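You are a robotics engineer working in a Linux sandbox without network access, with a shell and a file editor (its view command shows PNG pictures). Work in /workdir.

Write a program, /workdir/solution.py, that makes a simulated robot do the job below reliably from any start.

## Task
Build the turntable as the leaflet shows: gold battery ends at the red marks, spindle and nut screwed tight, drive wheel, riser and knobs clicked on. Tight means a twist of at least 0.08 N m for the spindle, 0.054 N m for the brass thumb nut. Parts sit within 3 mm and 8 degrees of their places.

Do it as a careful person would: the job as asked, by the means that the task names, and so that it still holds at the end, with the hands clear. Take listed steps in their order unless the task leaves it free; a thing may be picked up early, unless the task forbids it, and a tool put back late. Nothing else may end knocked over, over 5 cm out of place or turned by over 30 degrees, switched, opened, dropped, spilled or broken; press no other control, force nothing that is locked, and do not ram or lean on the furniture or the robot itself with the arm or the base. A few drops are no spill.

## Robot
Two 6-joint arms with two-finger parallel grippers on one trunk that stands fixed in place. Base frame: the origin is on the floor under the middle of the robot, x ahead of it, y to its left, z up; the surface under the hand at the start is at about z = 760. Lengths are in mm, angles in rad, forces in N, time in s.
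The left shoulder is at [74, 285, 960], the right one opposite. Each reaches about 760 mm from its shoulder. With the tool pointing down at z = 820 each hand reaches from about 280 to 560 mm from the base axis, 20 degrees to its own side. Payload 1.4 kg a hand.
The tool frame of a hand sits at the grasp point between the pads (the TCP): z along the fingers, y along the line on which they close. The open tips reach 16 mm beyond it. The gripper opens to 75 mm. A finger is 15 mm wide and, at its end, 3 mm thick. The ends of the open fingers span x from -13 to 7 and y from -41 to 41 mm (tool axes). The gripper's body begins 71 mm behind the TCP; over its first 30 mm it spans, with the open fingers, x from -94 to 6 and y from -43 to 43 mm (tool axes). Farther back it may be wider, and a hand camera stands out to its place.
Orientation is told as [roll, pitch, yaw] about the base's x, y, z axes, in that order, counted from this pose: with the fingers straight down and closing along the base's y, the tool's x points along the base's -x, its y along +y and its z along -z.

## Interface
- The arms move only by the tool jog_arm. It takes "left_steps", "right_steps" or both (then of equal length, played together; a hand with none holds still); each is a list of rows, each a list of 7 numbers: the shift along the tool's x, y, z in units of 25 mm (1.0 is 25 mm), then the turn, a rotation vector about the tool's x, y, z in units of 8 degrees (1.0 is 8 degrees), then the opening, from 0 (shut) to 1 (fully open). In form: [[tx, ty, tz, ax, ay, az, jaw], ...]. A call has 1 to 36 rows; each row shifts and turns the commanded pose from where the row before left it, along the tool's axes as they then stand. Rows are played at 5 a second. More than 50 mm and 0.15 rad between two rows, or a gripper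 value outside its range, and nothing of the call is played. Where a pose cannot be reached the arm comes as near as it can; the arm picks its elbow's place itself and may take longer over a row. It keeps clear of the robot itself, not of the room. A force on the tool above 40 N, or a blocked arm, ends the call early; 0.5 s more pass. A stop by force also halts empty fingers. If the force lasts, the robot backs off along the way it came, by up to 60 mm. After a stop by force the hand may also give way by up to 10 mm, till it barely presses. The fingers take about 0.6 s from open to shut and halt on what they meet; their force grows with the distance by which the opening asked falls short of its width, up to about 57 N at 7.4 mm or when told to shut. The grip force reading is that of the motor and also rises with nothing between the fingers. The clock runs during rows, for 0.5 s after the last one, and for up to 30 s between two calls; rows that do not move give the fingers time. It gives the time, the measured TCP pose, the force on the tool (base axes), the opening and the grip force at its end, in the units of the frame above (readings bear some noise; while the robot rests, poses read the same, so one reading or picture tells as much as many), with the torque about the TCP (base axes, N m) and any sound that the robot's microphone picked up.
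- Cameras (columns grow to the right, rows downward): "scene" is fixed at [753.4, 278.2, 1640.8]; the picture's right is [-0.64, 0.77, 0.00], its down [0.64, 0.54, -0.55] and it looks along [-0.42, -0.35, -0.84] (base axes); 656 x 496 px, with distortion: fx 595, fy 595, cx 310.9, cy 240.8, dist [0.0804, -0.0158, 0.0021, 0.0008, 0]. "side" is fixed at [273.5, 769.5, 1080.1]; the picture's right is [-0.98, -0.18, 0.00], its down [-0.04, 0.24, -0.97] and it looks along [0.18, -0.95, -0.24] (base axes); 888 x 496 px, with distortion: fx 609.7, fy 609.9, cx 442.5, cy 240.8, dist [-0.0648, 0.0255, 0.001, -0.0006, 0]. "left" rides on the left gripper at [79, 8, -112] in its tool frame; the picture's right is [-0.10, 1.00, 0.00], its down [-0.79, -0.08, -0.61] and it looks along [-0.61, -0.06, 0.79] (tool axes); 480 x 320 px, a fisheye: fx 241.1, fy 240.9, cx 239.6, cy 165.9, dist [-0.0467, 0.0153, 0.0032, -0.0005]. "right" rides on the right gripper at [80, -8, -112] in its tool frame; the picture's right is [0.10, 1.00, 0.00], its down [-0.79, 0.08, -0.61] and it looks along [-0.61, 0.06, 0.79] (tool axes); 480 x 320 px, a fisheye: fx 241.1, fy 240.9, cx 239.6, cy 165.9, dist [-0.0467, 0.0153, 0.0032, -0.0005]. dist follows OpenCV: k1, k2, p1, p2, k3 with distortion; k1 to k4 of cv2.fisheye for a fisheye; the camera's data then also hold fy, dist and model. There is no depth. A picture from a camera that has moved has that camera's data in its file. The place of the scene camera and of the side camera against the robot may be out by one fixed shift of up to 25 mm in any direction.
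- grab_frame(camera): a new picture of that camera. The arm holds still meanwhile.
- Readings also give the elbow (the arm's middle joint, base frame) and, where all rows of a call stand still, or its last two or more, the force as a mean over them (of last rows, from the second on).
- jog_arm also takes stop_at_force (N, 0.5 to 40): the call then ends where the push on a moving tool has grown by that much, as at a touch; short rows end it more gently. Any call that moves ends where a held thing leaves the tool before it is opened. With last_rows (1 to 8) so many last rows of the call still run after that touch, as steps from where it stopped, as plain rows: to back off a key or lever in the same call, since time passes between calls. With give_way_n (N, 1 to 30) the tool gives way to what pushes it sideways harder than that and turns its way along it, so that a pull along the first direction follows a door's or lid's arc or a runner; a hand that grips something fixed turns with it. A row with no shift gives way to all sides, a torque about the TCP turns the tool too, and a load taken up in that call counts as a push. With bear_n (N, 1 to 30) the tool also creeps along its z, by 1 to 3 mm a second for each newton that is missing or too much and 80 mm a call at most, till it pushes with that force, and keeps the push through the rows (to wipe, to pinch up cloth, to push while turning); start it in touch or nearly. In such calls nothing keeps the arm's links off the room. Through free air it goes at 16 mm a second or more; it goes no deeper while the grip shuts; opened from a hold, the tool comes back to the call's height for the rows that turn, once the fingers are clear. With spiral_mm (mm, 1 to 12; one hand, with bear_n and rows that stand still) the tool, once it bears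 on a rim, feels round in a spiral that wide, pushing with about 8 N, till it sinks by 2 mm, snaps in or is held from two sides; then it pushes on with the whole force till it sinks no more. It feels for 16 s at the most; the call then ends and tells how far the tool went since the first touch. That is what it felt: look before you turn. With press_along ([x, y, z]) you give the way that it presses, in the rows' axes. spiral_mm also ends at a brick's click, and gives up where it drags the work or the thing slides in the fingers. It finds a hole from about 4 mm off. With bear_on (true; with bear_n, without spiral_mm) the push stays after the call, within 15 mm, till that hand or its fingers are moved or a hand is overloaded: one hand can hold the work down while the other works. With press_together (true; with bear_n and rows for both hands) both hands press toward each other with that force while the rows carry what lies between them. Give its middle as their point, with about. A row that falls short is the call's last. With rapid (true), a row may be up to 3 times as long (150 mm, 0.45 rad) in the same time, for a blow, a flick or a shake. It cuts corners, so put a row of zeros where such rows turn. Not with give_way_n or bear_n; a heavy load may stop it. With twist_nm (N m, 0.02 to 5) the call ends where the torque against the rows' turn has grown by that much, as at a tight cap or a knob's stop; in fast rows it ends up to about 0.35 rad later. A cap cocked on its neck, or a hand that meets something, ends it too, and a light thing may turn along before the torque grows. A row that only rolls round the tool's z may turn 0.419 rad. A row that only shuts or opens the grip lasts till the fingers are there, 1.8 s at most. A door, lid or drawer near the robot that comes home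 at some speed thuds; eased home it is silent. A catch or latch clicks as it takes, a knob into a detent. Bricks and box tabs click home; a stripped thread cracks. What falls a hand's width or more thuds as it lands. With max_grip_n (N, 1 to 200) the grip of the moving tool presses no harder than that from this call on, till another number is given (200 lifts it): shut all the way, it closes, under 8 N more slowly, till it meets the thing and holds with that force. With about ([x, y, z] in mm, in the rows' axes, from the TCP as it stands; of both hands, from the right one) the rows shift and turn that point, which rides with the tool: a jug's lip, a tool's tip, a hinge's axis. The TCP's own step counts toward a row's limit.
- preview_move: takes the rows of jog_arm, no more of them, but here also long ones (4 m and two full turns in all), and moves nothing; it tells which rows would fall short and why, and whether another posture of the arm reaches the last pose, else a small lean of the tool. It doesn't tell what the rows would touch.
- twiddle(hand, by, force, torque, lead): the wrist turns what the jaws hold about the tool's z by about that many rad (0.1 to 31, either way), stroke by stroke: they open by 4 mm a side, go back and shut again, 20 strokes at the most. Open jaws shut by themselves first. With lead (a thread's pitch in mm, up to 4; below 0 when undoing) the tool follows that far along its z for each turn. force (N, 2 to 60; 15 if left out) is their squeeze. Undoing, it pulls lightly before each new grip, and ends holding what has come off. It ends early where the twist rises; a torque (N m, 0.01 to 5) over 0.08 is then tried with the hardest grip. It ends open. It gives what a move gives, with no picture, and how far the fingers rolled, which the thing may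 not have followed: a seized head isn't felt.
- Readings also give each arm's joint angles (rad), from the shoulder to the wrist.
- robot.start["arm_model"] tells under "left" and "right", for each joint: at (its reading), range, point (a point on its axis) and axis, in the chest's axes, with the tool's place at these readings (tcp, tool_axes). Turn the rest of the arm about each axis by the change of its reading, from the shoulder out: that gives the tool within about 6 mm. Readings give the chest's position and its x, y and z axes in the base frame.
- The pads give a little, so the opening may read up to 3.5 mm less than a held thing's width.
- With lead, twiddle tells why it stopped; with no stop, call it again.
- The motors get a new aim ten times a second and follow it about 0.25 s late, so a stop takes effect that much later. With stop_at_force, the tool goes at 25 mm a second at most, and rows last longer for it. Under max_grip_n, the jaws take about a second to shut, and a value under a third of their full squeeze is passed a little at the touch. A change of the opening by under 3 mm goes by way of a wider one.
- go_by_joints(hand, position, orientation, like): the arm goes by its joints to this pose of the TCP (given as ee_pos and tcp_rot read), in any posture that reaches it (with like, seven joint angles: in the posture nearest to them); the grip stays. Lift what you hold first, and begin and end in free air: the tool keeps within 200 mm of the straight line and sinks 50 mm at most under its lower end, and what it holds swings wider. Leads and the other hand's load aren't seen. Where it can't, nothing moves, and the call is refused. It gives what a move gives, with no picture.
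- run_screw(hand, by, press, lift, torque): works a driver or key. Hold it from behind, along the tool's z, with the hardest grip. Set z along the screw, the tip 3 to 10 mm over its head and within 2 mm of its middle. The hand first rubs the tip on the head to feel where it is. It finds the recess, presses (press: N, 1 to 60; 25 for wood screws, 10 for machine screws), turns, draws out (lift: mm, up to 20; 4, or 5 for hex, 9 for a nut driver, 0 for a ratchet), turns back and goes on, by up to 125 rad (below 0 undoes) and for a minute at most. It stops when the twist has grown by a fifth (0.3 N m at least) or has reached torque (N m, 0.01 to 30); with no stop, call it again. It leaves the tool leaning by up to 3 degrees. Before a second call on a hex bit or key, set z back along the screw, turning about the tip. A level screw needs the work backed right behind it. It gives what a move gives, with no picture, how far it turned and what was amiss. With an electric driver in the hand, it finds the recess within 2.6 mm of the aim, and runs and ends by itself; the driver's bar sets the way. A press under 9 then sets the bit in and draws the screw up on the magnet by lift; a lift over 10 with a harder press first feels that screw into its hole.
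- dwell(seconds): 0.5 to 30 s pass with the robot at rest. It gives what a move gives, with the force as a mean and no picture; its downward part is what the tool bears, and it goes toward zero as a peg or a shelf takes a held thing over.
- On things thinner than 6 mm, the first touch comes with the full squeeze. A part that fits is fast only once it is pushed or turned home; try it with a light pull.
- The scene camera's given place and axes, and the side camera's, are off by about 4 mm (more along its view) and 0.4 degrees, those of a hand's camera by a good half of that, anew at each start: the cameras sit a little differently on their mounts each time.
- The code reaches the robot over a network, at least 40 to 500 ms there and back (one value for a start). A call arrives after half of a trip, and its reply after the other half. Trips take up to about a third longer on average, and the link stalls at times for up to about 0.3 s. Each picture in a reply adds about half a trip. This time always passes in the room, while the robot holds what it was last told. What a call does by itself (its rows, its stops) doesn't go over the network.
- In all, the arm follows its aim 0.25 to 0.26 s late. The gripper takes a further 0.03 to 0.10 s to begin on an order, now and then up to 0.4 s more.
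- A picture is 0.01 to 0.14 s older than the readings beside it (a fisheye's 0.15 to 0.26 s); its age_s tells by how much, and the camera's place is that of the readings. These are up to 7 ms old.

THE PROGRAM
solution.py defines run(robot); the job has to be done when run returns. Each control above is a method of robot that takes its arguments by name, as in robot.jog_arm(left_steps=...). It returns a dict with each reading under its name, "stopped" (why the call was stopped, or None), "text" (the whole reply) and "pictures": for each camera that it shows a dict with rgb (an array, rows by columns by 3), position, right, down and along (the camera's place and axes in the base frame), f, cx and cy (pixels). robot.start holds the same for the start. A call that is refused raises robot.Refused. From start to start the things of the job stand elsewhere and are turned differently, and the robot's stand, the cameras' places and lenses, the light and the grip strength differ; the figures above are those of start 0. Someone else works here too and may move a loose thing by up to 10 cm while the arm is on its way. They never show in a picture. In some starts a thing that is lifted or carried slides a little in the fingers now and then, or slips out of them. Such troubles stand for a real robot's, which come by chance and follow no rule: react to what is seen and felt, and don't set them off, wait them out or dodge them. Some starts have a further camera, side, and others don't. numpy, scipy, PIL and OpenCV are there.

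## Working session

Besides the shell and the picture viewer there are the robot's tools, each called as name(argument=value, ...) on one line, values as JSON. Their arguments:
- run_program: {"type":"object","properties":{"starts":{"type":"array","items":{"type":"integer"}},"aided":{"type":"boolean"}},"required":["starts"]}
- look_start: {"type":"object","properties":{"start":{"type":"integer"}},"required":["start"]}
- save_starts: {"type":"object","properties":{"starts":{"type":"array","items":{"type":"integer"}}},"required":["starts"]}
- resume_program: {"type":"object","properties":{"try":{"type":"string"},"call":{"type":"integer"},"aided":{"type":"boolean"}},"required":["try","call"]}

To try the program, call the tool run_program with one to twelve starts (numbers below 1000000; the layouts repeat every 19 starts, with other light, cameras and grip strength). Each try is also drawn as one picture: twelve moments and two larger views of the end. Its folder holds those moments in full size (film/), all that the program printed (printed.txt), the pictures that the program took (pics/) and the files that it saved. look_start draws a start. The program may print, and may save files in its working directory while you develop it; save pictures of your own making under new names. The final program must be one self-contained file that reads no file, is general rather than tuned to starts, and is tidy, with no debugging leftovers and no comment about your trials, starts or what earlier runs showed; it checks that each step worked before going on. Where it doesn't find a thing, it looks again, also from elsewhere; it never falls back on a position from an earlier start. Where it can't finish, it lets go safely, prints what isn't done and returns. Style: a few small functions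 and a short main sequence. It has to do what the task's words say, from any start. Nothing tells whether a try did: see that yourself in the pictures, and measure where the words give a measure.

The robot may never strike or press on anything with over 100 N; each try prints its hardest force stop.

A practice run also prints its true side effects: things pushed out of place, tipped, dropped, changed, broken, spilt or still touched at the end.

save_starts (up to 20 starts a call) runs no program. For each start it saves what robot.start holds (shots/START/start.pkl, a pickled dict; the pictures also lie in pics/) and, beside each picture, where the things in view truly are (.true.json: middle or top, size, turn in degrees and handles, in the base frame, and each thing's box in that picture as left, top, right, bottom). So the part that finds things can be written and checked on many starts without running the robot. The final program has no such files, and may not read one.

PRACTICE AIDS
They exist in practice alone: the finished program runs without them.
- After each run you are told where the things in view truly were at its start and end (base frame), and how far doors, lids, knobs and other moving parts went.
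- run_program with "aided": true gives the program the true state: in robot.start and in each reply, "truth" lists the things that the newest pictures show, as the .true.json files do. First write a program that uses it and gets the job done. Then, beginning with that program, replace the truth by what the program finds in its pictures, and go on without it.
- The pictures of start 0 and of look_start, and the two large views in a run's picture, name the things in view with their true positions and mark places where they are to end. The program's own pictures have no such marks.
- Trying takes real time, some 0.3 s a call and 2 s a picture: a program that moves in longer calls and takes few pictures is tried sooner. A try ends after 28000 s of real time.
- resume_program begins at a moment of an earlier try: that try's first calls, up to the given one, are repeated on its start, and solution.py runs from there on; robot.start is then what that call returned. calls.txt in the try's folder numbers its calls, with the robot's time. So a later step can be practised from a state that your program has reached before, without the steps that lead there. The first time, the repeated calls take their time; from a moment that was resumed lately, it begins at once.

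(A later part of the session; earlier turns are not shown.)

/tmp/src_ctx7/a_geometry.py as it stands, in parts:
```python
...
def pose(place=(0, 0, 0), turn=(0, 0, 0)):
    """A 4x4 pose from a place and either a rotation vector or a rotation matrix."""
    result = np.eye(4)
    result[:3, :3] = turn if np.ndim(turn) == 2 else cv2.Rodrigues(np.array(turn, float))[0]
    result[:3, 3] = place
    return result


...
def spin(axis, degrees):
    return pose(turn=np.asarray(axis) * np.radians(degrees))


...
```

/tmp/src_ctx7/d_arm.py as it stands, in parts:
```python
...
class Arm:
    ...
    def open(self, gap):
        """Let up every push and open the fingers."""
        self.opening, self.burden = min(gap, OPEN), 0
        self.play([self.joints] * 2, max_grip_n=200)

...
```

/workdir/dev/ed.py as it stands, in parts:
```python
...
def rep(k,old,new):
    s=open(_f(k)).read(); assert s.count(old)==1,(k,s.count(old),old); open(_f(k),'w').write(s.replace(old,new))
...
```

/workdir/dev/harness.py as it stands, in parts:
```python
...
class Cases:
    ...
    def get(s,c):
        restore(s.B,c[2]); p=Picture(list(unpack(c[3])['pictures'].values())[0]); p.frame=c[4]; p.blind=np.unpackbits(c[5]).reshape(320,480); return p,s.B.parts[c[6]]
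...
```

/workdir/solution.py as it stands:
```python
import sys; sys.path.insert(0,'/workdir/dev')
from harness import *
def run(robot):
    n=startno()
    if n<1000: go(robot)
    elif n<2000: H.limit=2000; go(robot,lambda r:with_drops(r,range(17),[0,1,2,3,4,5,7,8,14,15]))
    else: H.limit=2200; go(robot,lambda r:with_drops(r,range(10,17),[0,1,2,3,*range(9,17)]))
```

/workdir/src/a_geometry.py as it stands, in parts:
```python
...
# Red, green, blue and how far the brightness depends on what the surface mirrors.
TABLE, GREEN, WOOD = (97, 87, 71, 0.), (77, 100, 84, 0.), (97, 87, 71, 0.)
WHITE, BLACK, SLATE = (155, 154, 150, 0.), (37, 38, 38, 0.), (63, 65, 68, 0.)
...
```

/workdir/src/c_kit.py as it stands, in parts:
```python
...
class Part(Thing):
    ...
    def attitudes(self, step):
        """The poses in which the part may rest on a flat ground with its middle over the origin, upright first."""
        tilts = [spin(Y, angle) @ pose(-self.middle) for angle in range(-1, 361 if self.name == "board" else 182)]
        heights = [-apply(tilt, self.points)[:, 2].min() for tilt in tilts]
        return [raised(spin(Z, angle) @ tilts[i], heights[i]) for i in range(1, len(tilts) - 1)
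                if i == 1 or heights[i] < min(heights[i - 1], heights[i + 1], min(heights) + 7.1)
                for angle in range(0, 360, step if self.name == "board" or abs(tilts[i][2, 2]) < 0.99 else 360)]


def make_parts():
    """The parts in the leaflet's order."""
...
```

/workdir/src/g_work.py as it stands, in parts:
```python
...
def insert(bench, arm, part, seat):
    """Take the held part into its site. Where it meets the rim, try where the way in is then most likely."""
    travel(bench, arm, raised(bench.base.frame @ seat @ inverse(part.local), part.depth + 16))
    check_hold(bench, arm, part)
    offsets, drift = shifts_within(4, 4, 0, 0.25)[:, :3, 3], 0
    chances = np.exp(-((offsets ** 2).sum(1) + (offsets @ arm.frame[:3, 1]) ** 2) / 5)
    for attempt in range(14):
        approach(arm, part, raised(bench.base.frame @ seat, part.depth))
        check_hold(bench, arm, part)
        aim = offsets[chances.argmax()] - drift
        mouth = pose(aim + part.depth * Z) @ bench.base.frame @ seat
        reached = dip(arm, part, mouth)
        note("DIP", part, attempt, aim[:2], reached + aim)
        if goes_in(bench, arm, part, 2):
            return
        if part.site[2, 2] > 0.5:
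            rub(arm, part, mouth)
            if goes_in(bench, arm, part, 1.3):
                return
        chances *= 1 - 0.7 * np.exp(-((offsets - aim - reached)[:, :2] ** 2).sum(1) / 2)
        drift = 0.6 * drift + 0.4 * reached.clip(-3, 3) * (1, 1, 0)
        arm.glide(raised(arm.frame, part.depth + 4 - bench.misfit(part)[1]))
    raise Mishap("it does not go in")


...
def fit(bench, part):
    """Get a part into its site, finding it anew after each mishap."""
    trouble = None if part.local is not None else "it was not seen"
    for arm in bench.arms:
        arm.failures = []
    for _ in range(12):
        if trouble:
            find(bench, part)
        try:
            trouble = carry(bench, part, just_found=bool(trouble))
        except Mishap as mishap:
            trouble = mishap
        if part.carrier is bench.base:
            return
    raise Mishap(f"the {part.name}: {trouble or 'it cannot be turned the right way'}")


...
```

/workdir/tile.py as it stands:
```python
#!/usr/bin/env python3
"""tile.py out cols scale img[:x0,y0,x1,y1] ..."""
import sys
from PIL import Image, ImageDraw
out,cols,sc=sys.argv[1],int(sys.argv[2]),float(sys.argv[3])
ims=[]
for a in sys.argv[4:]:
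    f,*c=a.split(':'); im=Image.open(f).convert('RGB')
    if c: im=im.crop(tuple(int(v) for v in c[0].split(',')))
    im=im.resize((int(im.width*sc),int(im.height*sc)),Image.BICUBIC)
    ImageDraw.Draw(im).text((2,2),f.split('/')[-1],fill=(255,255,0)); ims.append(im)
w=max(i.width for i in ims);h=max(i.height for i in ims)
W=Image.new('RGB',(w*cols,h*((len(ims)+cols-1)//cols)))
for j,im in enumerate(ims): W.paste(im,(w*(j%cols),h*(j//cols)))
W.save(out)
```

```bash
cd /workdir && cat dev/harness.py; cat dev/t86.py; cat dev/ed.py
```

```text
"""dev only: logging hooks, state snapshots"""
import os
for k in('OMP_NUM_THREADS','OPENBLAS_NUM_THREADS'): os.environ[k]='1'
from dv import *
import logwrap,traceback
import g_work,f_plan,e_bench,d_arm
from g_work import *
cv2.setNumThreads(1)
class Over(BaseException): pass
class H: limit=2600; finds=0; maxfinds=7; robot=None; bench=None; out=None; states=None
def say(*a):
    t=' '.join(x.name if isinstance(x,Thing) else '%.2f'%x if isinstance(x,(float,np.floating)) else np.array2string(x,precision=1,suppress_small=True,separator=',').replace(' ','') if isinstance(x,np.ndarray) else str(x) for x in a)
    print('#%d'%getattr(H.robot,'n',0),t,file=H.out,flush=True)
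g_work.note=say
ARM=('error','doubt','aim','seen_at','opening','mount','told_mount','mount_twists','joints','gap')
def dump(B):
    car=[None,B.mat,B.base,*B.arms]
    return dict(arms=[{k:getattr(a,k) for k in ARM} for a in B.arms],
      things=[(t.local,car.index(t.carrier),getattr(t,'attitude',None)) for t in(B.mat,B.base,B.room,*B.parts)])
def restore(B,S):
    car=[None,B.mat,B.base,*B.arms]
    for a,d in zip(B.arms,S['arms']): a.__dict__.update(pickle.loads(pickle.dumps(d)))
    for t,(l,c,at) in zip((B.mat,B.base,B.room,*B.parts),S['things']): t.local,t.carrier,t.attitude=l,car[c],at
def snap(tag,part=None):
    if H.states: pickle.dump((H.robot.n,tag,part and H.bench.parts.index(part),dump(H.bench)),H.states); H.states.flush()
def states(run):
    out=[]
    with open(rundir(run)+'/states.pkl','rb') as f:
        while True:
            try: out.append(pickle.load(f))
            except EOFError: return out
def rundir(run): return run if os.path.isdir(run) else glob.glob('/workdir/runs/*'+run)[0]
def deg(t): return t*[1,1,1,57.3,57.3,57.3]
class Log(logwrap.Log):
    def __getattr__(s,name):
        fn=getattr(s._r,name)
        def call(**k):
            if s.__dict__.get('t',0)>H.limit or H.finds>H.maxfinds: raise Over
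            s.n+=1
            try: r=fn(**k)
            except Exception as e: pickle.dump(('refused',k,{}),s.f); say('  REFUSED',name,str(e)[:150]); raise
            s.t=r.get('t',getattr(s,'t',0)) if 't' in r else s.__dict__.get('t',0)
            slim=dict(r)
            if 'pictures' in r: slim['pictures']={c:{**p,'rgb':cv2.imencode('.png',np.asarray(p['rgb']))[1]} for c,p in r['pictures'].items()}
            pickle.dump((name,k,slim),s.f); s.f.flush()
            if r.get('truth'): s.truth=r['truth']
            ex={a:b for a,b in r.items() if a not in logwrap.STD}
            if ex: say('  !',*(('%s: %s'%x).replace('; the commanded pose is now the measured one','').replace(', approached as far as the arm can','') for x in ex.items()))
            return r
        return call
def unpack(r): return {**r,'pictures':{c:{**p,'rgb':cv2.imdecode(p['rgb'],1)} for c,p in r['pictures'].items()}}
def hook(owner,name,after=None,before=None):
    fn=getattr(owner,name)
    def w(*a,**k):
        x=before(*a) if before else None
        try: r=fn(*a,**k)
        except Mishap as m:
            if not hasattr(m,'said'): m.said=1; say('  MISHAP in',name,m)
            raise
        if after: after(x,r,*a)
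        return r
    setattr(owner,name,w)
    for m in(g_work,f_plan,e_bench,sys.modules[__name__]):
        if getattr(m,name,None) is fn: setattr(m,name,w)
def _init(x,r,B,*a): H.bench=B
hook(Bench,'__init__',_init)
def _al(x,r,e,*a): H.edges=e
hook(Edges,'align',_al)
def _base(B): F=inverse(B.mat.frame)@B.base.frame; return np.r_[F[:2,3]-(16.6,0),np.degrees(turn_of(F)[2])]
hook(Bench,'look',lambda x,r,B,a:say('  look',a.side[0],H.edges.share(),len(H.edges.owner),deg(twist_between(x[1],a.frame)),'base',_base(B)),lambda B,a:(snap('look'+a.side[0]),a.frame))
def _conf(x,r,*a): H.conf.append(r)
H.conf=[]
hook(e_bench,'confirm',_conf)
def _pre(tag):
    def f(B,p,t,*a): snap(tag,t); H.conf=[]; return t.frame
    return f
hook(e_bench,'spot',lambda x,r,B,p,t,re:say('  spot' if r else '  NOSPOT',t,*[c[0] for c in H.conf],len(H.edges.owner),deg(twist_between(x,t.frame))[[0,1,5]]),_pre('spot'))
hook(e_bench,'spot_in_hand',lambda x,r,B,p,t:say('  inhand' if np.allclose(x,t.frame,atol=1e-3) else '  SLID',*[c[0] for c in H.conf],len(H.edges.owner),deg(twist_between(x,H.conf[-1][1])),t.carrier.gap),_pre('inhand'))
def _srch(x,r,B,t,P,*_):
    m=sorted([c[0] for c in H.conf])[::-1]; c=[c[0] for c in H.conf if r and np.allclose(c[1],t.frame,atol=1e-3)]
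    say('SEARCH',t,len(P),*((c[0],B.place(t),'tilt %.0f'%np.degrees(np.arccos(t.frame[2,2].clip(-1,1))),'ENTERED'*int(B.entered(t))) if r else ('NONE',*m[:1])),'cpu %.1f'%(time.process_time()-x))
hook(e_bench,'search',_srch,lambda B,t,P,*_:(snap('search',t),H.conf.clear(),time.process_time())[2])
hook(g_work,'looks_bare',lambda x,r,*a:r or say('  NOT BARE'))
hook(Arm,'settle',lambda x,r,a,f,p,*_:say('  settle',H.robot.n-x,apply(a.frame,p)-apply(f,p)),lambda *a:H.robot.n)
hook(Arm,'shut',lambda x,r,a,f:say('  shut',a.gap,a.reply[a.side+'_finger_force'],deg(twist_between(x,a.frame))),lambda a,f:a.frame)
hook(Arm,'press',lambda x,r,a,f:say('  press',f,deg(twist_between(x,a.frame))),lambda a,f:a.frame)
hook(f_plan,'plan_leg',lambda x,r,B,p:say('PLAN',p,B.parts.index(p),r[0].side,ang(p.frame@r[1]),r[2],ang(r[2].frame@r[3]@r[1]),'t=%.0f'%H.robot.t),lambda B,p:snap('plan',p))
def _find(B,t): H.finds+=1; snap('find',t); say('FIND',t,'t=%.0f'%H.robot.t)
hook(g_work,'find',None,_find)
for n in('carry','fit','assemble','let_go','grasp','insert','screw','push_home','set_down','peer','find_kit'): hook(g_work,n)
def go(robot,fn=None):
    robot=begin(robot)
    try: (fn or g_work.run)(robot)
    except Over: print('dev limit')
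    except Exception: traceback.print_exc(file=sys.stdout)
    say('END t=%.0f cpu %.0f'%(robot.t,time.process_time())); print('finds',H.finds,'cpu %.0f'%time.process_time())
def mk(robot,M=np.eye(4)): return Bench([Arm(robot,s) for s in('left','right')],M)
def begin(robot):
    H.robot=Log(robot); H.robot.t=0; H.out=open('notes.txt','w'); H.states=open('states.pkl','wb'); return H.robot
def track(run,nd=12):
    """per call: (n, name, side, aim, joints, reply, kwargs)"""
    L=load(rundir(run)); out=[]
    class R: start=L[0][2]
    A={s:Arm(R,s) for s in('left','right')}; cmd={s:forward(a.joints) for s,a in A.items()}
    for n,(name,k,r) in enumerate(L):
        if name=='go_by_joints':
            s=k['hand']; cmd[s]=pose(k['position']-A[s].shoulder,Rotation.from_euler('xyz',k['orientation']).as_matrix())@DOWN; A[s].note(r); q=A[s].joints
        elif name=='jog_arm':
            s='left' if 'left_steps' in k else 'right'
            for row in np.round(k[s+"_steps"],nd): cmd[s]=cmd[s]@pose(np.array(row[:3])*25,np.radians(row[3:6])*8)
            A[s].note(r); q=A[s].joints
        elif name=='grab_frame' and k['camera'] in A:
            s=k['camera']; q=backward(pose(-A[s].shoulder)@Picture(unpack(r)['pictures'][s]).told@inverse(A[s].told_mount))
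        else: out.append((n,name,None,None,None,r,k)); continue
        out.append((n,name,s,backward(cmd[s]),q,r,k))
    return out
def show(run,a,b):
    T=track(run)
    for i in range(a,b+1):
        n,name,s,aim,q,r,k=T[i]
        if s: print(n,name[:4],'%.2f'%r.get('t',0),'aim-q',np.degrees(aim-q),'dq',np.degrees(q-T[i-1][4]),np.round(r.get(s+'_mean force',r.get(s+'_wrist_force',0)),1),r.get(s+'_wrist_torque',''))
class Replay:
    def __init__(s,run):
        s.L=load(rundir(run)); s.S=states(run); s.start=s.L[0][2]; s.n=0; H.robot=s; H.out=sys.stdout; s.B=mk(s)
    def grab_frame(s,camera): return unpack(s.L[s.n][2])
    def at(s,n):
        """redo the look of call n; returns arm, picture"""
        st=[x for x in s.S if x[0]==n-1 and x[1].startswith('look')][-1]; restore(s.B,st[3]); s.n=n; a=s.B.arms[st[1][-1]=='r']
        try: return a,s.B.look(a)
        except Mishap: restore(s.B,st[3]); return a,a.picture()[0]
    def after(s,n): return [(x[1],s.B.parts[x[2]]) for x in s.S if x[0]==n and x[1] in('spot','inhand')]
def tag(im,t): im=np.ascontiguousarray(im); cv2.putText(im,str(t),(4,16),0,.55,(255,255,0),1); return im
def rectify(p,F,u,v,ur,vr,o=(0,0,0),sc=12,gain=1.6):
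    """view of the plane o+a*u+b*v of frame F with a 5 mm grid"""
    a,b=np.meshgrid(np.arange(*ur,1/sc),np.arange(vr[1],vr[0],-1/sc))
    im=(p.sample(p.pixels(apply(F,np.add(o,a[...,None]*u+b[...,None]*v))),p.rgb)*gain).clip(0,255).astype(np.uint8)
    for x in range(-100,100,5):
        for y in range(-100,100,5): cv2.circle(im,(round((x-ur[0])*sc),round((vr[1]-y)*sc)),2 if x==0 or y==0 else 1,(255,0,0) if x==0 or y==0 else (255,255,255),-1)
    return im

def first(run):
    with open(rundir(run)+'/log.pkl','rb') as f: return pickle.load(f)[2]
def resume(robot,run,n):
    """bench as it was after call n of an earlier run"""
    robot=begin(robot); now=robot.start; robot.start=first(run); robot.n=n; B=mk(robot)
    restore(B,[x for x in states(run) if x[0]==n][-1][3]); H.M=truemat(shot(int(run.split('start')[1])%19)[1])
    for a in B.arms:
        if a.side+'_joint angles' in now: a.reply=now
    robot.f=open('log.pkl','wb'); pickle.dump(('start',{},robot.start),robot.f)
    for i in range(n): pickle.dump(('skip',{},{}),robot.f)
    return robot,B
def album(run):
    """bench with all looks of a run redone"""
    R=Replay(run); H.out=open(os.devnull,'w'); P=[R.at(x[0]+1)[1] for x in R.S if x[1].startswith('look')]; H.out=sys.stdout
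    return R.B,P,shot(int(run.split('start')[1])%19)[1]
def resurvey(run,quiet=True):
    """redo the looks of a survey run with the present code"""
    R=Replay(run); B=R.B; S=[x for x in R.S if x[1].startswith('look')]; M=S[0][3]['things'][0][0]; B.__init__(mk(R).arms,M); P=[]; info=[]
    if quiet: H.out=open(os.devnull,'w')
    for n,k,_,st in S:
        i=k[-1]=='r'; a=B.arms[i]; R.n=n+1
        for key in('aim','joints','gap','opening'): setattr(a,key,st['arms'][i][key])
        t=time.time()
        try: P.append(B.look(a)); e=Edges(P[-1],B.things()); e.align({P[-1]:0*SLIDING},(2,)); info.append('%s%.0f/%.0f'%(k[-1],100*e.share(B.mat,60),100*e.share(B.base,60))+'*'*(time.time()-t>.8)+('(%.1f)'%abs(_base(B)).max() if abs(_base(B)).max()>1 else ''))
        except Mishap: info.append('FAIL')
    H.out=sys.stdout
    return B,P,shot(int(run.split('start')[1])%19)[1],info
class Cases:
    def __init__(s,f='/tmp/cases.pkl'):
        s.C=pickle.load(open(f,'rb')); s.start=first(s.C[0][0]); s.B=mk(s); H.out=open(os.devnull,'w'); H.robot=s
    def get(s,c):
        restore(s.B,c[2]); p=Picture(list(unpack(c[3])['pictures'].values())[0]); p.frame=c[4]; p.blind=np.unpackbits(c[5]).reshape(320,480); return p,s.B.parts[c[6]]
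def sv(s):
    """survey pictures of a run, placed by the present code (cached in /tmp/sw*.pkl)"""
    run=s if 'start' in str(s) else '016_start%s'%s; f='/tmp/sw_%s.pkl'%run
    if not os.path.exists(f):
        import lb; last=[x[0] for x in states(run) if x[1]=='search'][:1]+[99]; O,B=lb.redo(run,last[0]+1,True); O=[o for o in O if 'fail' not in o]
        O=[O[i] for i in(0,1,2,3,5,7,8,9,10,12,13)] if run.startswith('016') else O[2:]; L=load(rundir(run))
        pickle.dump((dump(B),[(L[o['n']][2],o['p'].frame,o['p'].blind) for o in O]),open(f,'wb'))
    st,D=pickle.load(open(f,'rb'))
    class R: start=first(run)
    B=mk(R); restore(B,st); B.obstacles(); Q=[]
    for r,F,bl in D: Q.append(Picture(list(unpack(r)['pictures'].values())[0])); Q[-1].frame,Q[-1].blind=F,bl
    H.out=open(os.devnull,'w')
    return B,Q,shot(int(run.split('start')[1])%19)[1]
def mosaic(B,P):
    y,x=np.meshgrid(np.arange(-480,481),np.arange(-215,151)); pts=apply(B.mat.frame,np.stack([x,y,0*x+14],-1))
    W=np.array([sight(B,p,pts.reshape(-1,3)).reshape(x.shape) for p in P]); I=np.array([p.sample(p.pixels(pts)) for p in P])
    return (np.take_along_axis(I,W.argmax(0)[None,...,None],0)[0]*(W.max(0)>.02)[...,None]).clip(0,255).astype(np.uint8)
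def startno(): return int(os.getcwd().split('start')[-1].split('_')[0])
def with_drops(robot,drops,parts=range(17)):
    """the job, with these parts let fall once on their way"""
    rng=np.random.default_rng(startno()); drops=list(drops); H.drop=None; jog=robot.__getattr__('jog_arm')
    def pre(B,a,F):
        for p in B.loads(a):
            if B.parts.index(p) in drops: drops.remove(B.parts.index(p)); H.drop=p
    hook(f_plan,'travel',None,pre)
    def jog_arm(**k):
        if not H.drop: return jog(**k)
        key=[x for x in k if 'steps' in x][0]; rows=k[key]; i=int(rng.integers(0,len(rows))); rows=(rows+[[0]*7]*3)[:i+3]
        rows[i:]=[r[:6]+[(H.drop.width+4)/75] for r in rows[i:]]; p,H.drop=H.drop,None
        jog(**{key:rows},max_grip_n=200); r=dict(jog(**{key:[[0]*7]})); r['stopped']='dev drop'
        say('DROP',p,i,len(k[key]),np.array(r[key.split('_')[0]+'_ee_pos'])); return r
    robot.jog_arm=jog_arm
    B=find_kit(robot); take_stock(B); H.maxfinds=5
    for i in parts:
        H.finds=0
        try: fit(B,B.parts[i])
        except (Mishap,Over) as m:
            say('GAVE UP',B.parts[i],m); print('gave up',i); H.finds=0; p=B.parts[i]; p.carrier=None
            if i in(9,11): break
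    make_way(B)
"""collect search cases: pictures + state + later truth"""
from harness import *
import re
for run in sys.argv[1:]:
  try:
    R=Replay(run); H.out=open(os.devnull,'w'); B=R.B
    lines=open(rundir(run)+'/notes.txt').read().split('\n'); num=lambda l:int(l.split()[0][1:])
    SL=[l for l in lines if ' SEARCH ' in l]; SS=[(i,x) for i,x in enumerate(R.S) if x[1]=='search']
    looks=[num(l) for l in lines if '  look ' in l and 'MISHAP' not in l]; shuts=[num(l) for l in lines if '  shut ' in l]; missed=[num(l) for l in lines if 'missed it' in l]
    pics={}; cases=[]
    for l,(i,x) in zip(SL,SS):
        k=int(l.split()[3]); ns=[n for n in looks if n<=x[0]][-k:] if k else []
        for n in ns:
            if n not in pics: p=R.at(n)[1]; pics[n]=(R.L[n][2],p.frame,np.packbits(p.blind))
        nxt=[y for y in R.S[i:] if y[1]=='spot' and y[2]==x[2] and y[0]-1 in shuts]; truth=None
        plans=[y[0] for y in R.S[i:] if y[1]=='plan' and y[2]==x[2]]
        if nxt and not [m for m in missed if plans[0]<m<nxt[0][0]]: restore(B,nxt[0][3]); truth=B.parts[x[2]].frame
        cases.append((x[0],x[2],ns,x[3],truth))
    pickle.dump((run,pics,cases),open('/tmp/sc_%s.pkl'%run,'wb')); print(run,len(cases),flush=True)
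  except Exception as e: print(run,'failed',repr(e))
"""tiny edit helpers"""
import glob
def _f(k): return glob.glob('/workdir/src/%s_*.py'%k)[0] if len(k)==1 else '/workdir/'+k
def rep(k,old,new):
    s=open(_f(k)).read(); assert s.count(old)==1,(k,s.count(old),old); open(_f(k),'w').write(s.replace(old,new))
def fn(k,name,new):
    """replace a whole def/class by name"""
    import ast
    s=open(_f(k)).read(); N=[n for n in ast.walk(ast.parse(s)) if isinstance(n,(ast.FunctionDef,ast.ClassDef)) and n.name==name]; assert len(N)==1,(name,len(N))
    L=s.split('\n'); n=N[0]; a=min([n.lineno]+[d.lineno for d in n.decorator_list])-1; b=n.end_lineno
    if not new.strip():
        while b<len(L) and not L[b].strip(): b+=1
    L[a:b]=new.strip('\n').split('\n') if new.strip() else []; open(_f(k),'w').write('\n'.join(L))
```

```bash
cd /workdir && cp solution.py dev/sol_drop.py && cat > dev/build.py <<'EOF'
"""concatenate src into one tidy file"""
import glob,re,ast,sys
HEAD='''"""Builds the turntable kit with two arms.

The mat, the base and the parts are modelled as simple solids, whose edges are fitted to the hand cameras'
pictures. That finds the things and corrects the arms' readings. Each part is then taken to its site in the
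leaflet's order, pushed or screwed home and checked; after a mishap it is looked for and fitted anew.
Lengths are in mm, forces in N and poses are 4x4 matrices.
"""
'''
out=HEAD
for f in sorted(glob.glob('/workdir/src/[a-g]_*.py')):
    s=open(f).read()
    s=re.sub(r'^from [a-g]_\w+ import \*\n','',s,flags=re.M)
    s=re.sub(r'\n\ndef note\(\*what\):\n    pass\n','',s)
    s=re.sub(r'^ +note\(.*\)\n','',s,flags=re.M)
    out+=s
out=out.replace('for attempt in range','for _ in range')
tree=ast.parse(out)
names=[n.id for n in ast.walk(tree) if isinstance(n,ast.Name) and isinstance(n.ctx,ast.Load)]+[n.attr for n in ast.walk(tree) if isinstance(n,ast.Attribute) and isinstance(n.ctx,ast.Load)]
for n in ast.walk(tree):
    if isinstance(n,(ast.FunctionDef,ast.ClassDef)) and n.name not in names and n.name not in('run','__init__'): print('unused def',n.name)
    if isinstance(n,ast.Attribute) and isinstance(n.ctx,ast.Store) and n.attr not in names: print('unused attr',n.attr)
    if isinstance(n,ast.FunctionDef):
        loads={m.id for m in ast.walk(n) if isinstance(m,ast.Name) and isinstance(m.ctx,ast.Load)}
        for m in ast.walk(n):
            k=m.id if isinstance(m,ast.Name) and isinstance(m.ctx,ast.Store) else m.arg if isinstance(m,ast.arg) else None
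            if k and k not in loads and k not in('_','self'): print('unused',k,'in',n.name)
for n in tree.body:
    if isinstance(n,ast.Assign):
        for m in ast.walk(n):
            if isinstance(m,ast.Name) and isinstance(m.ctx,ast.Store) and m.id not in names: print('unused const',m.id)
L=out.split('\n'); print(len(L),'lines, longest',max(map(len,L)))
open(sys.argv[1] if len(sys.argv)>1 else '/workdir/solution.py','w').write(out)
EOF
cd dev && python - <<'EOF'
from ed import *
rep('a','TABLE, GREEN, WOOD = (97, 87, 71, 0.), (77, 100, 84, 0.), (97, 87, 71, 0.)','WOOD, GREEN = (97, 87, 71, 0.), (77, 100, 84, 0.)')
import re,glob
for f in glob.glob('/workdir/src/*.py'):
    s=open(f).read(); s2=re.sub(r'\bTABLE\b','WOOD',s); open(f,'w').write(s2)
EOF
cd /workdir; grep -n "WOOD" src/*.py | head -20; python dev/build.py; grep -n "note(" solution.py; python -c "
import sys; sys.path.insert(0,'dev')
from harness import *
for p in make_parts(): print(p.name, sorted({round(float(np.degrees(np.arccos(a[2,2].clip(-1,1))))) for a in p.attitudes(45)}))"
```

```text
src/a_geometry.py:200:    depth, colour = np.full(len(rays), np.inf), np.tile(WOOD, (len(rays), 1))
src/a_geometry.py:215:WOOD, GREEN = (97, 87, 71, 0.), (77, 100, 84, 0.)
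src/c_kit.py:29:    corners = [box((50, 300), (460 * side, 600 * side), (0, 40), WOOD) for side in (1, -1)]
src/c_kit.py:30:    return Thing("room", [box((-300, 300), (-600, 600), (-30, 0), WOOD), Block(easel, WHITE), *corners], frame)
src/c_kit.py:41:              box(span(-0.35, 238), span(0, 698), (0, 8), WOOD),
src/c_kit.py:42:              box(span(7.7, 12), span(-312, 47), (MAT_TOP, 18), WOOD),
src/c_kit.py:43:              Tube(7.9, 11, 22, WOOD, 4.1, 7.4, -252), Tube(7.9, MAT_TOP, 11, WOOD, 0, 7.4, -252)]
src/c_kit.py:44:    solids += [Tube(6, MAT_TOP, 17, WOOD, x=-92.2, y=y) for y in (140, 195)]
src/c_kit.py:46:        solids += forks(pose(stand[:3, 3] * (1, 1, 0)), MAT_TOP, 27, 7.5, WOOD)
src/c_kit.py:48:        solids += cradle(*stand[:2, 3], MAT_TOP, 17, 10, WOOD)
unused eye in outline
1585 lines, longest 147
646:        self.note(robot.start)
651:    def note(self, reply, aim=None):
731:            self.note(self.robot.go_by_joints(hand=self.side, position=frame[:3, 3].tolist(),
750:            self.note(reply, None if trouble else aims[-1])
roller [0, 44, 90, 136, 180]
roller [0, 44, 90, 136, 180]
roller [0, 44, 90, 136, 180]
roller [0, 44, 90, 136, 180]
battery [0, 90]
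battery [0, 90]
board [0, 90]
motor [0, 91, 138, 180]
wheel [0, 180]
spindle [0, 99]
bearing [0, 180]
platter [0, 180]
washer [0, 180]
nut [0, 90, 180]
knob [0, 90, 180]
knob [0, 90, 180]
riser [0, 90, 180]
```

```bash
cd /workdir/dev && python - <<'EOF'
from ed import *
rep('c','''        tilts = [spin(Y, angle) @ pose(-self.middle) for angle in range(-1, 361 if self.name == "board" else 182)]
''','''        furthest = {"board": 359, "platter": 0}.get(self.name, 180)
        tilts = [spin(Y, angle) @ pose(-self.middle) for angle in range(-1, furthest + 2)]
''')
EOF
cd /workdir; python dev/build.py; python -c "
import solution as s, numpy as np
for p in s.make_parts()[6:12]: print(p.name, len(p.attitudes(45)))"; df -h /workdir /tmp | cat; du -sh runs
```

```text
unused eye in outline
1586 lines, longest 147
board 24
motor 18
wheel 2
spindle 9
bearing 2
platter 1
Filesystem      Size  Used Avail Use% Mounted on
/dev/vda        252G  5.8G   76G   8% /
/dev/vda        252G  5.8G   76G   8% /
3.7G	runs
```

run_program(starts=[100,102,111,112])

```text
start 100: the program ran to its end; ended at 692 s after 423 calls; force stops 0; side effects: none; picture: runs/026_start100/film.png
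truly, at the start (base frame, mm): roller middle [632.0, -142.0, 783.0], turned -90.0 degrees; roller middle [632.0, -198.0, 783.0], turned -90.0 degrees; roller middle [632.0, -254.0, 783.0], turned -90.0 degrees; roller middle [632.0, -310.0, 783.0], turned -90.0 degrees; battery middle [478.0, -141.0, 779.0], turned -90.0 degrees; battery middle [478.0, -193.0, 779.0], turned -90.0 degrees; circuit board middle [556.0, -312.0, 784.0], turned -90.0 degrees; motor middle [394.0, -108.0, 772.0], turned -49.0 degrees; ball bearing middle [458.0, 140.0, 780.0], turned -90.0 degrees; turntable platter middle [580.0, 210.0, 782.0], turned -90.0 degrees; spacer washer middle [458.0, 195.0, 779.0], turned -90.0 degrees; drive wheel middle [558.0, -197.0, 774.0], turned -90.0 degrees; spindle middle [535.0, -264.0, 799.0], turned -108.0 degrees; brass thumb nut middle [385.0, 288.0, 766.0], turned -61.0 degrees; display riser middle [514.0, 368.0, 783.0], turned -148.0 degrees; control knob middle [405.0, -162.0, 767.0], turned 70.0 degrees
truly, at the end (base frame, mm): roller middle [608.0, 40.0, 797.0], turned -45.0 degrees; roller middle [526.0, 41.0, 797.0], turned -136.0 degrees; roller middle [608.0, -41.0, 797.0], turned -135.0 degrees; roller middle [526.0, -42.0, 797.0], turned -45.0 degrees; battery middle [566.0, 36.0, 786.0], turned 90.0 degrees; battery middle [567.0, -36.0, 786.0], turned -90.0 degrees; circuit board middle [515.0, 0.0, 793.0], turned -90.0 degrees; motor middle [585.0, 56.0, 796.0], turned 26.0 degrees; ball bearing middle [458.0, 140.0, 780.0], turned -90.0 degrees; turntable platter middle [580.0, 210.0, 782.0], turned -90.0 degrees; spacer washer middle [458.0, 195.0, 779.0], turned -90.0 degrees; drive wheel middle [558.0, -197.0, 774.0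], turned -90.0 degrees; spindle middle [535.0, -264.0, 799.0], turned -108.0 degrees; brass thumb nut middle [385.0, 288.0, 766.0], turned -61.0 degrees; display riser middle [514.0, 368.0, 783.0], turned -148.0 degrees; control knob middle [405.0, -162.0, 767.0], turned 70.0 degrees
Stopped at the motor: it cannot be found. Not fitted: motor, wheel, spindle, bearing, platter, washer, nut, knob, knob, riser.

start 102: the program ran to its end; ended at 1337 s after 659 calls; force stops 0; side effects: none; picture: runs/026_start102/film.png
truly, at the start (base frame, mm): roller middle [482.0, 8.0, 783.0], turned -90.0 degrees; roller middle [482.0, -48.0, 783.0], turned -90.0 degrees; roller middle [482.0, -104.0, 783.0], turned -90.0 degrees; roller middle [482.0, -160.0, 783.0], turned -90.0 degrees; battery middle [328.0, 9.0, 779.0], turned -90.0 degrees; battery middle [328.0, -43.0, 779.0], turned -90.0 degrees; circuit board middle [406.0, -162.0, 784.0], turned -90.0 degrees; motor middle [327.0, -146.0, 781.0], turned 89.0 degrees; ball bearing middle [308.0, 290.0, 780.0], turned -90.0 degrees; turntable platter middle [430.0, 360.0, 782.0], turned -90.0 degrees; spacer washer middle [308.0, 345.0, 779.0], turned -90.0 degrees; drive wheel middle [410.0, -21.0, 774.0], turned -170.0 degrees; spindle middle [434.0, -57.0, 777.0], turned 142.0 degrees; brass thumb nut middle [258.0, 211.0, 766.0], turned -19.0 degrees; display riser middle [224.0, 410.0, 777.0], turned -71.0 degrees; control knob middle [371.0, -90.0, 776.0], turned -1.0 degrees
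truly, at the end (base frame, mm): roller middle [457.0, 191.0, 797.0], turned -45.0 degrees; roller middle [375.0, 191.0, 797.0], turned -135.0 degrees; roller middle [457.0, 109.0, 797.0], turned -135.0 degrees; roller middle [375.0, 109.0, 797.0], turned -45.0 degrees; battery middle [416.0, 186.0, 786.0], turned 90.0 degrees; battery middle [416.0, 114.0, 786.0], turned -90.0 degrees; circuit board middle [364.0, 150.0, 793.0], turned -90.0 degrees; motor middle [476.0, 150.0, 791.0], turned 129.0 degrees; ball bearing middle [416.0, 150.0, 805.0], turned -30.0 degrees; turntable platter middle [416.0, 150.0, 812.0], turned -129.0 degrees; spacer washer middle [416.0, 151.0, 827.0], turned 150.0 degrees; drive wheel middle [476.0, 150.0, 801.0], turned -151.0 degrees; spindle middle [416.0, 150.0, 810.0], turned 130.0 degrees; brass thumb nut middle [416.0, 150.0, 836.0], turned 71.0 degrees; display riser middle [416.0, 150.0, 831.0], turned -32.0 degrees; control knob middle [315.0, 126.0, 797.0], turned 48.0 degrees
The turntable is built.

start 111: the program ran to its end; ended at 1450 s after 717 calls; force stops 0; side effects: none; picture: runs/026_start111/film.png
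truly, at the start (base frame, mm): roller middle [532.0, -42.0, 783.0], turned -90.0 degrees; roller middle [532.0, -98.0, 783.0], turned -90.0 degrees; roller middle [532.0, -154.0, 783.0], turned -90.0 degrees; roller middle [532.0, -210.0, 783.0], turned -90.0 degrees; battery middle [378.0, -41.0, 779.0], turned -90.0 degrees; battery middle [378.0, -93.0, 779.0], turned -90.0 degrees; circuit board middle [456.0, -212.0, 784.0], turned -90.0 degrees; motor middle [284.0, -224.0, 772.0], turned 175.0 degrees; ball bearing middle [358.0, 240.0, 780.0], turned -90.0 degrees; turntable platter middle [480.0, 310.0, 782.0], turned -90.0 degrees; spacer washer middle [358.0, 295.0, 779.0], turned -90.0 degrees; drive wheel middle [472.0, -90.0, 774.0], turned -57.0 degrees; spindle middle [425.0, -173.0, 799.0], turned -5.0 degrees; brass thumb nut middle [278.0, 285.0, 766.0], turned -127.0 degrees; display riser middle [363.0, 466.0, 783.0], turned 62.0 degrees; control knob middle [282.0, -110.0, 767.0], turned -37.0 degrees
truly, at the end (base frame, mm): roller middle [507.0, 141.0, 797.0], turned -45.0 degrees; roller middle [426.0, 140.0, 797.0], turned 45.0 degrees; roller middle [507.0, 60.0, 797.0], turned -135.0 degrees; battery middle [466.0, 136.0, 786.0], turned 90.0 degrees; battery middle [467.0, 64.0, 786.0], turned -90.0 degrees; motor middle [526.0, 101.0, 791.0], turned -146.0 degrees; ball bearing middle [467.0, 100.0, 805.0], turned -109.0 degrees; turntable platter middle [467.0, 100.0, 812.0], turned -120.0 degrees; spacer washer middle [467.0, 100.0, 827.0], turned -40.0 degrees; drive wheel middle [526.0, 101.0, 801.0], turned -94.0 degrees; brass thumb nut middle [467.0, 100.0, 836.0], turned -106.0 degrees; display riser middle [467.0, 100.0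, 831.0], turned -46.0 degrees; control knob middle [365.0, 124.0, 797.0], turned -177.0 degrees; control knob middle [366.0, 76.0, 797.0], turned -27.0 degrees; mobile phone middle [553.0, -555.0, 1084.0], turned -112.0 degrees; table tripod middle [601.0, -478.0, 942.0], turned -90.0 degrees
The turntable is built.

start 112: the program ran to its end; ended at 1108 s after 633 calls; force stops 0; side effects: none; picture: runs/026_start112/film.png
truly, at the start (base frame, mm): roller middle [482.0, 58.0, 783.0], turned -90.0 degrees; roller middle [482.0, 2.0, 783.0], turned -90.0 degrees; roller middle [482.0, -54.0, 783.0], turned -90.0 degrees; roller middle [482.0, -110.0, 783.0], turned -90.0 degrees; battery middle [328.0, 59.0, 779.0], turned -90.0 degrees; battery middle [328.0, 7.0, 779.0], turned -90.0 degrees; circuit board middle [406.0, -112.0, 784.0], turned -90.0 degrees; motor middle [233.0, -223.0, 772.0], turned -17.0 degrees; ball bearing middle [308.0, 340.0, 780.0], turned -90.0 degrees; turntable platter middle [430.0, 410.0, 782.0], turned -90.0 degrees; spacer washer middle [308.0, 395.0, 779.0], turned -90.0 degrees; drive wheel middle [409.0, -10.0, 774.0], turned 170.0 degrees; spindle middle [367.0, -89.0, 799.0], turned -177.0 degrees; brass thumb nut middle [241.0, 339.0, 766.0], turned -52.0 degrees; display riser middle [277.0, 563.0, 782.0], turned -49.0 degrees; control knob middle [283.0, -36.0, 776.0], turned 116.0 degrees
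truly, at the end (base frame, mm): roller middle [458.0, 242.0, 797.0], turned -45.0 degrees; roller middle [458.0, 159.0, 797.0], turned -135.0 degrees; roller middle [376.0, 159.0, 797.0], turned -44.0 degrees; battery middle [416.0, 237.0, 786.0], turned 90.0 degrees; battery middle [417.0, 164.0, 786.0], turned -89.0 degrees; circuit board middle [364.0, 200.0, 793.0], turned -90.0 degrees; motor middle [477.0, 201.0, 791.0], turned 75.0 degrees; ball bearing middle [416.0, 200.0, 805.0], turned -34.0 degrees; turntable platter middle [416.0, 200.0, 812.0], turned -124.0 degrees; spacer washer middle [417.0, 200.0, 827.0], turned -44.0 degrees; drive wheel middle [477.0, 201.0, 801.0], turned -170.0 degrees; spindle middle [417.0, 200.0, 810.0], turned -156.0 degrees; brass thumb nut middle [417.0, 200.0, 836.0], turned -3.0 degrees; display riser middle [416.0, 200.0, 831.0], turned 172.0 degrees; control knob middle [316.0, 224.0, 797.0], turned -1.0 degrees; control knob middle [316.0, 176.0, 797.0], turned -23.0 degrees
The turntable is built.
```

```bash
cd /workdir; cp solution.py dev/single_026.py; ls runs/026_start100 runs/026_start100/film; ls runs/026_start100/pics | grep png | tail -70 | tr '\n' ' '; sed -n '225,275p' runs/026_start100/calls.txt | cut -c1-150
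```

```text
runs/026_start100:
calls.txt
film
film.png
pics
printed.txt
solution.py

runs/026_start100/film:
00_0s.png
01_21s.png
02_59s.png
03_104s.png
04_132s.png
05_167s.png
06_230s.png
07_285s.png
08_352s.png
09_439s.png
10_610s.png
11_692s.png
087_right.png 095_right.png 099_right.png 102_right.png 118_right.png 120_right.png 125_right.png 128_right.png 131_right.png 139_right.png 159_right.png 170_right.png 187_right.png 206_right.png 219_right.png 228_right.png 243_right.png 245_right.png 256_right.png 259_right.png 262_right.png 277_right.png 280_right.png 290_right.png 293_right.png 300_left.png 309_left.png 312_left.png 315_left.png 331_left.png 335_right.png 338_right.png 341_right.png 350_right.png 365_right.png 367_right.png 378_right.png 381_right.png 383_right.png 390_right.png 393_right.png 397_right.png 404_right.png 408_left.png 410_left.png 412_left.png 415_right.png 417_right.png 420_right.png 423_left.png 425_left.png 427_left.png 429_left.png 431_left.png 435_right.png 437_right.png 439_right.png 441_right.png 443_right.png 445_right.png 449_left.png 451_left.png 453_left.png 455_left.png 457_left.png 460_right.png 462_right.png 464_right.png 466_right.png 469_right.png 225 325.8 s jog_arm
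226 326.1 s grab_frame
227 327.9 s jog_arm
228 328.8 s go_by_joints
229 329.1 s grab_frame
230 330.6 s go_by_joints
231 331.5 s go_by_joints
232 332.5 s go_by_joints
233 333.4 s go_by_joints
234 334.4 s go_by_joints
235 335.4 s go_by_joints
236 336.3 s go_by_joints
237 338.1 s jog_arm
238 339.4 s jog_arm
239 341.4 s jog_arm
240 342.6 s jog_arm
241 343.7 s jog_arm
242 345.3 s jog_arm
243 345.6 s grab_frame
244 352.5 s jog_arm
245 352.8 s grab_frame
246 355.0 s jog_arm
247 355.9 s go_by_joints
248 356.9 s go_by_joints
249 357.9 s go_by_joints
250 358.8 s go_by_joints
251 359.8 s go_by_joints
252 360.8 s go_by_joints
253 361.7 s go_by_joints
254 364.0 s jog_arm
255 364.2 s grab_frame
256 366.3 s jog_arm
257 370.0 s jog_arm
258 370.3 s grab_frame
259 373.1 s jog_arm
260 374.2 s jog_arm
261 375.8 s jog_arm
262 382.7 s jog_arm
263 390.0 s jog_arm
264 390.2 s grab_frame
265 392.3 s jog_arm
266 393.3 s go_by_joints
267 394.2 s go_by_joints
268 395.2 s go_by_joints
269 396.2 s go_by_joints
270 397.2 s go_by_joints
271 399.5 s jog_arm
272 399.8 s grab_frame
273 401.8 s jog_arm
274 406.3 s jog_arm
275 406.6 s grab_frame
```

View /workdir/runs/026_start100/film.png

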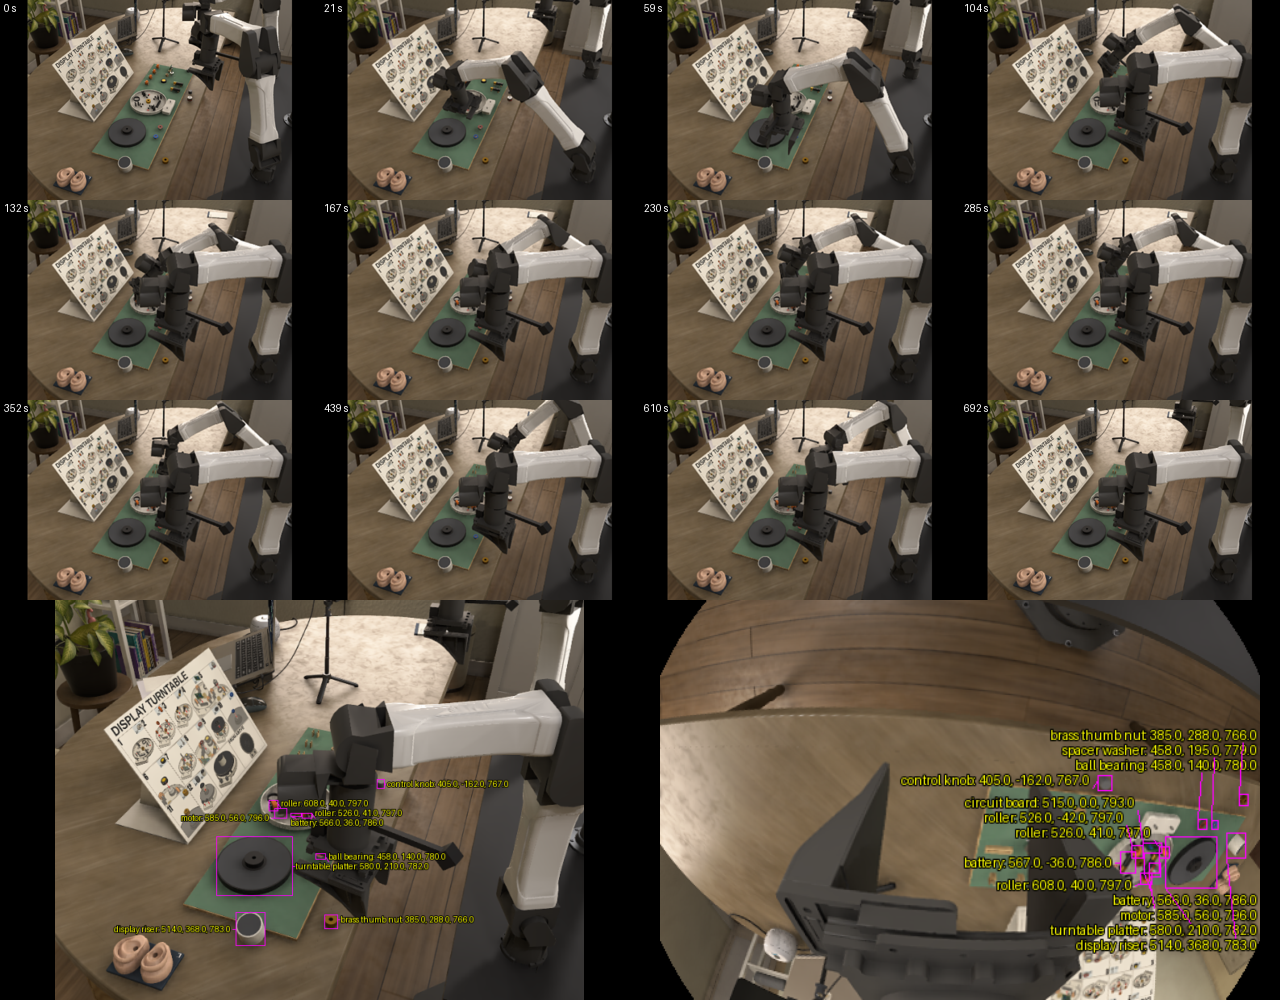

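```bash
cd /workdir; sed -n '275,345p' runs/026_start100/calls.txt | awk '{printf "%s %s %s; ", $1,$2,substr($4,1,4)}'; cd runs/026_start100/pics; cat 350_right.json; python /workdir/dev/tile.py /workdir/v/a.png 4 1 335_right.png 338_right.png 341_right.png 350_right.png 365_right.png 367_right.png 378_right.png 381_right.png 383_right.png 390_right.png 393_right.png 397_right.png 404_right.png 408_left.png 410_left.png 412_left.png
```

```text
275 406.6 grab; 276 408.4 jog_; 277 409.3 go_b; 278 409.6 grab; 279 411.0 go_b; 280 412.0 go_b; 281 412.9 go_b; 282 413.9 go_b; 283 414.9 go_b; 284 415.8 go_b; 285 416.8 go_b; 286 418.6 jog_; 287 420.1 jog_; 288 421.3 jog_; 289 423.2 jog_; 290 424.4 jog_; 291 426.0 jog_; 292 427.8 jog_; 293 428.1 grab; 294 434.6 jog_; 295 438.9 jog_; 296 439.2 grab; 297 441.4 jog_; 298 443.2 jog_; 299 443.4 grab; 300 446.2 jog_; 301 449.4 jog_; 302 449.7 grab; 303 451.4 jog_; 304 452.4 go_b; 305 453.4 go_b; 306 454.3 go_b; 307 455.3 go_b; 308 456.2 go_b; 309 457.2 go_b; 310 458.2 go_b; 311 458.4 grab; 312 460.0 go_b; 313 460.9 go_b; 314 461.9 go_b; 315 462.9 go_b; 316 463.8 go_b; 317 464.8 go_b; 318 465.8 go_b; 319 467.5 jog_; 320 469.1 jog_; 321 471.1 jog_; 322 472.2 jog_; 323 473.4 jog_; 324 475.1 jog_; 325 475.4 grab; 326 480.0 jog_; 327 480.2 grab; 328 482.2 jog_; 329 483.2 go_b; 330 484.2 go_b; 331 485.2 go_b; 332 486.1 go_b; 333 487.1 go_b; 334 488.1 go_b; 335 489.0 go_b; 336 490.8 jog_; 337 491.0 grab; 338 493.0 jog_; 339 498.0 jog_; 340 498.2 grab; 341 500.1 jog_; 342 500.4 grab; 343 502.7 jog_; 344 503.9 jog_; 345 505.8 jog_; {"position": [440.5, -33.3, 884.8], "right": [-0.0691, 0.9975, 0.0146], "down": [0.3887, 0.0134, 0.9212], "along": [0.9188, 0.0694, -0.3886], "f": 241.1, "cx": 239.6, "cy": 165.9, "fy": 240.9, "dist": [-0.0467, 0.0153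, 0.0032, -0.0005], "model": "fisheye", "age_s": 0.195}
python3.13: can't open file '/workdir/dev/tile.py': [Errno 2] No such file or directory
```

View /workdir/v/a.png

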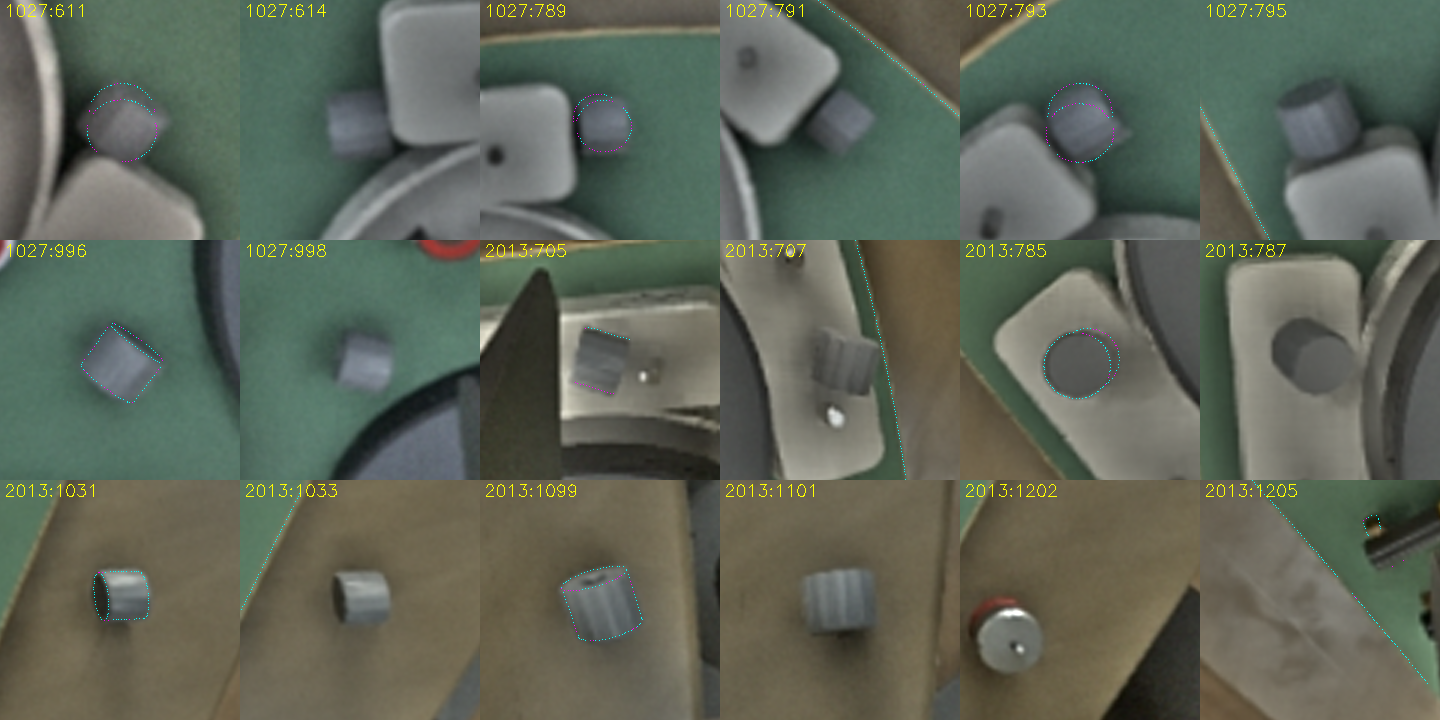

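```bash
cd /workdir; cat > dev/pt.py <<'EOF'
"""tile pics of a run: pt.py run first last [cols] [scale]"""
import sys,glob,cv2,numpy as np,os
d=glob.glob('/workdir/runs/*'+sys.argv[1])[0]; a,b=int(sys.argv[2]),int(sys.argv[3]); c=int(sys.argv[4]) if len(sys.argv)>4 else 4; s=float(sys.argv[5]) if len(sys.argv)>5 else 1
F=sorted((int(os.path.basename(f).split('_')[0]),f) for f in glob.glob(d+'/pics/*.png')); I=[]
for n,f in F:
    if a<=n<=b:
        im=cv2.resize(cv2.imread(f),(int(480*s),int(320*s))); cv2.putText(im,os.path.basename(f)[:-4],(4,16),0,.55,(0,255,255),1); I.append(im)
I+=[0*I[0]]*(-len(I)%c); cv2.imwrite('/workdir/v/a.png',np.vstack([np.hstack(I[i:i+c]) for i in range(0,len(I),c)]))
EOF
python dev/pt.py 026_start100 350 415; sed -n '345,375p' runs/026_start100/calls.txt | awk '{printf "%s %s %s; ", $1,$2,substr($4,1,4)}'
```

```text
345 505.8 jog_; 346 507.0 jog_; 347 508.2 jog_; 348 509.7 jog_; 349 510.0 grab; 350 513.8 jog_; 351 514.0 grab; 352 516.1 jog_; 353 517.1 go_b; 354 518.8 jog_; 355 519.1 grab; 356 521.0 jog_; 357 525.1 jog_; 358 526.1 go_b; 359 527.2 jog_; 360 528.8 jog_; 361 530.2 jog_; 362 530.5 grab; 363 536.6 jog_; 364 542.2 jog_; 365 542.4 grab; 366 547.3 jog_; 367 547.5 grab; 368 550.2 jog_; 369 550.4 grab; 370 556.2 jog_; 371 560.8 jog_; 372 561.0 grab; 373 566.5 jog_; 374 566.8 grab; 375 576.8 jog_; 
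```

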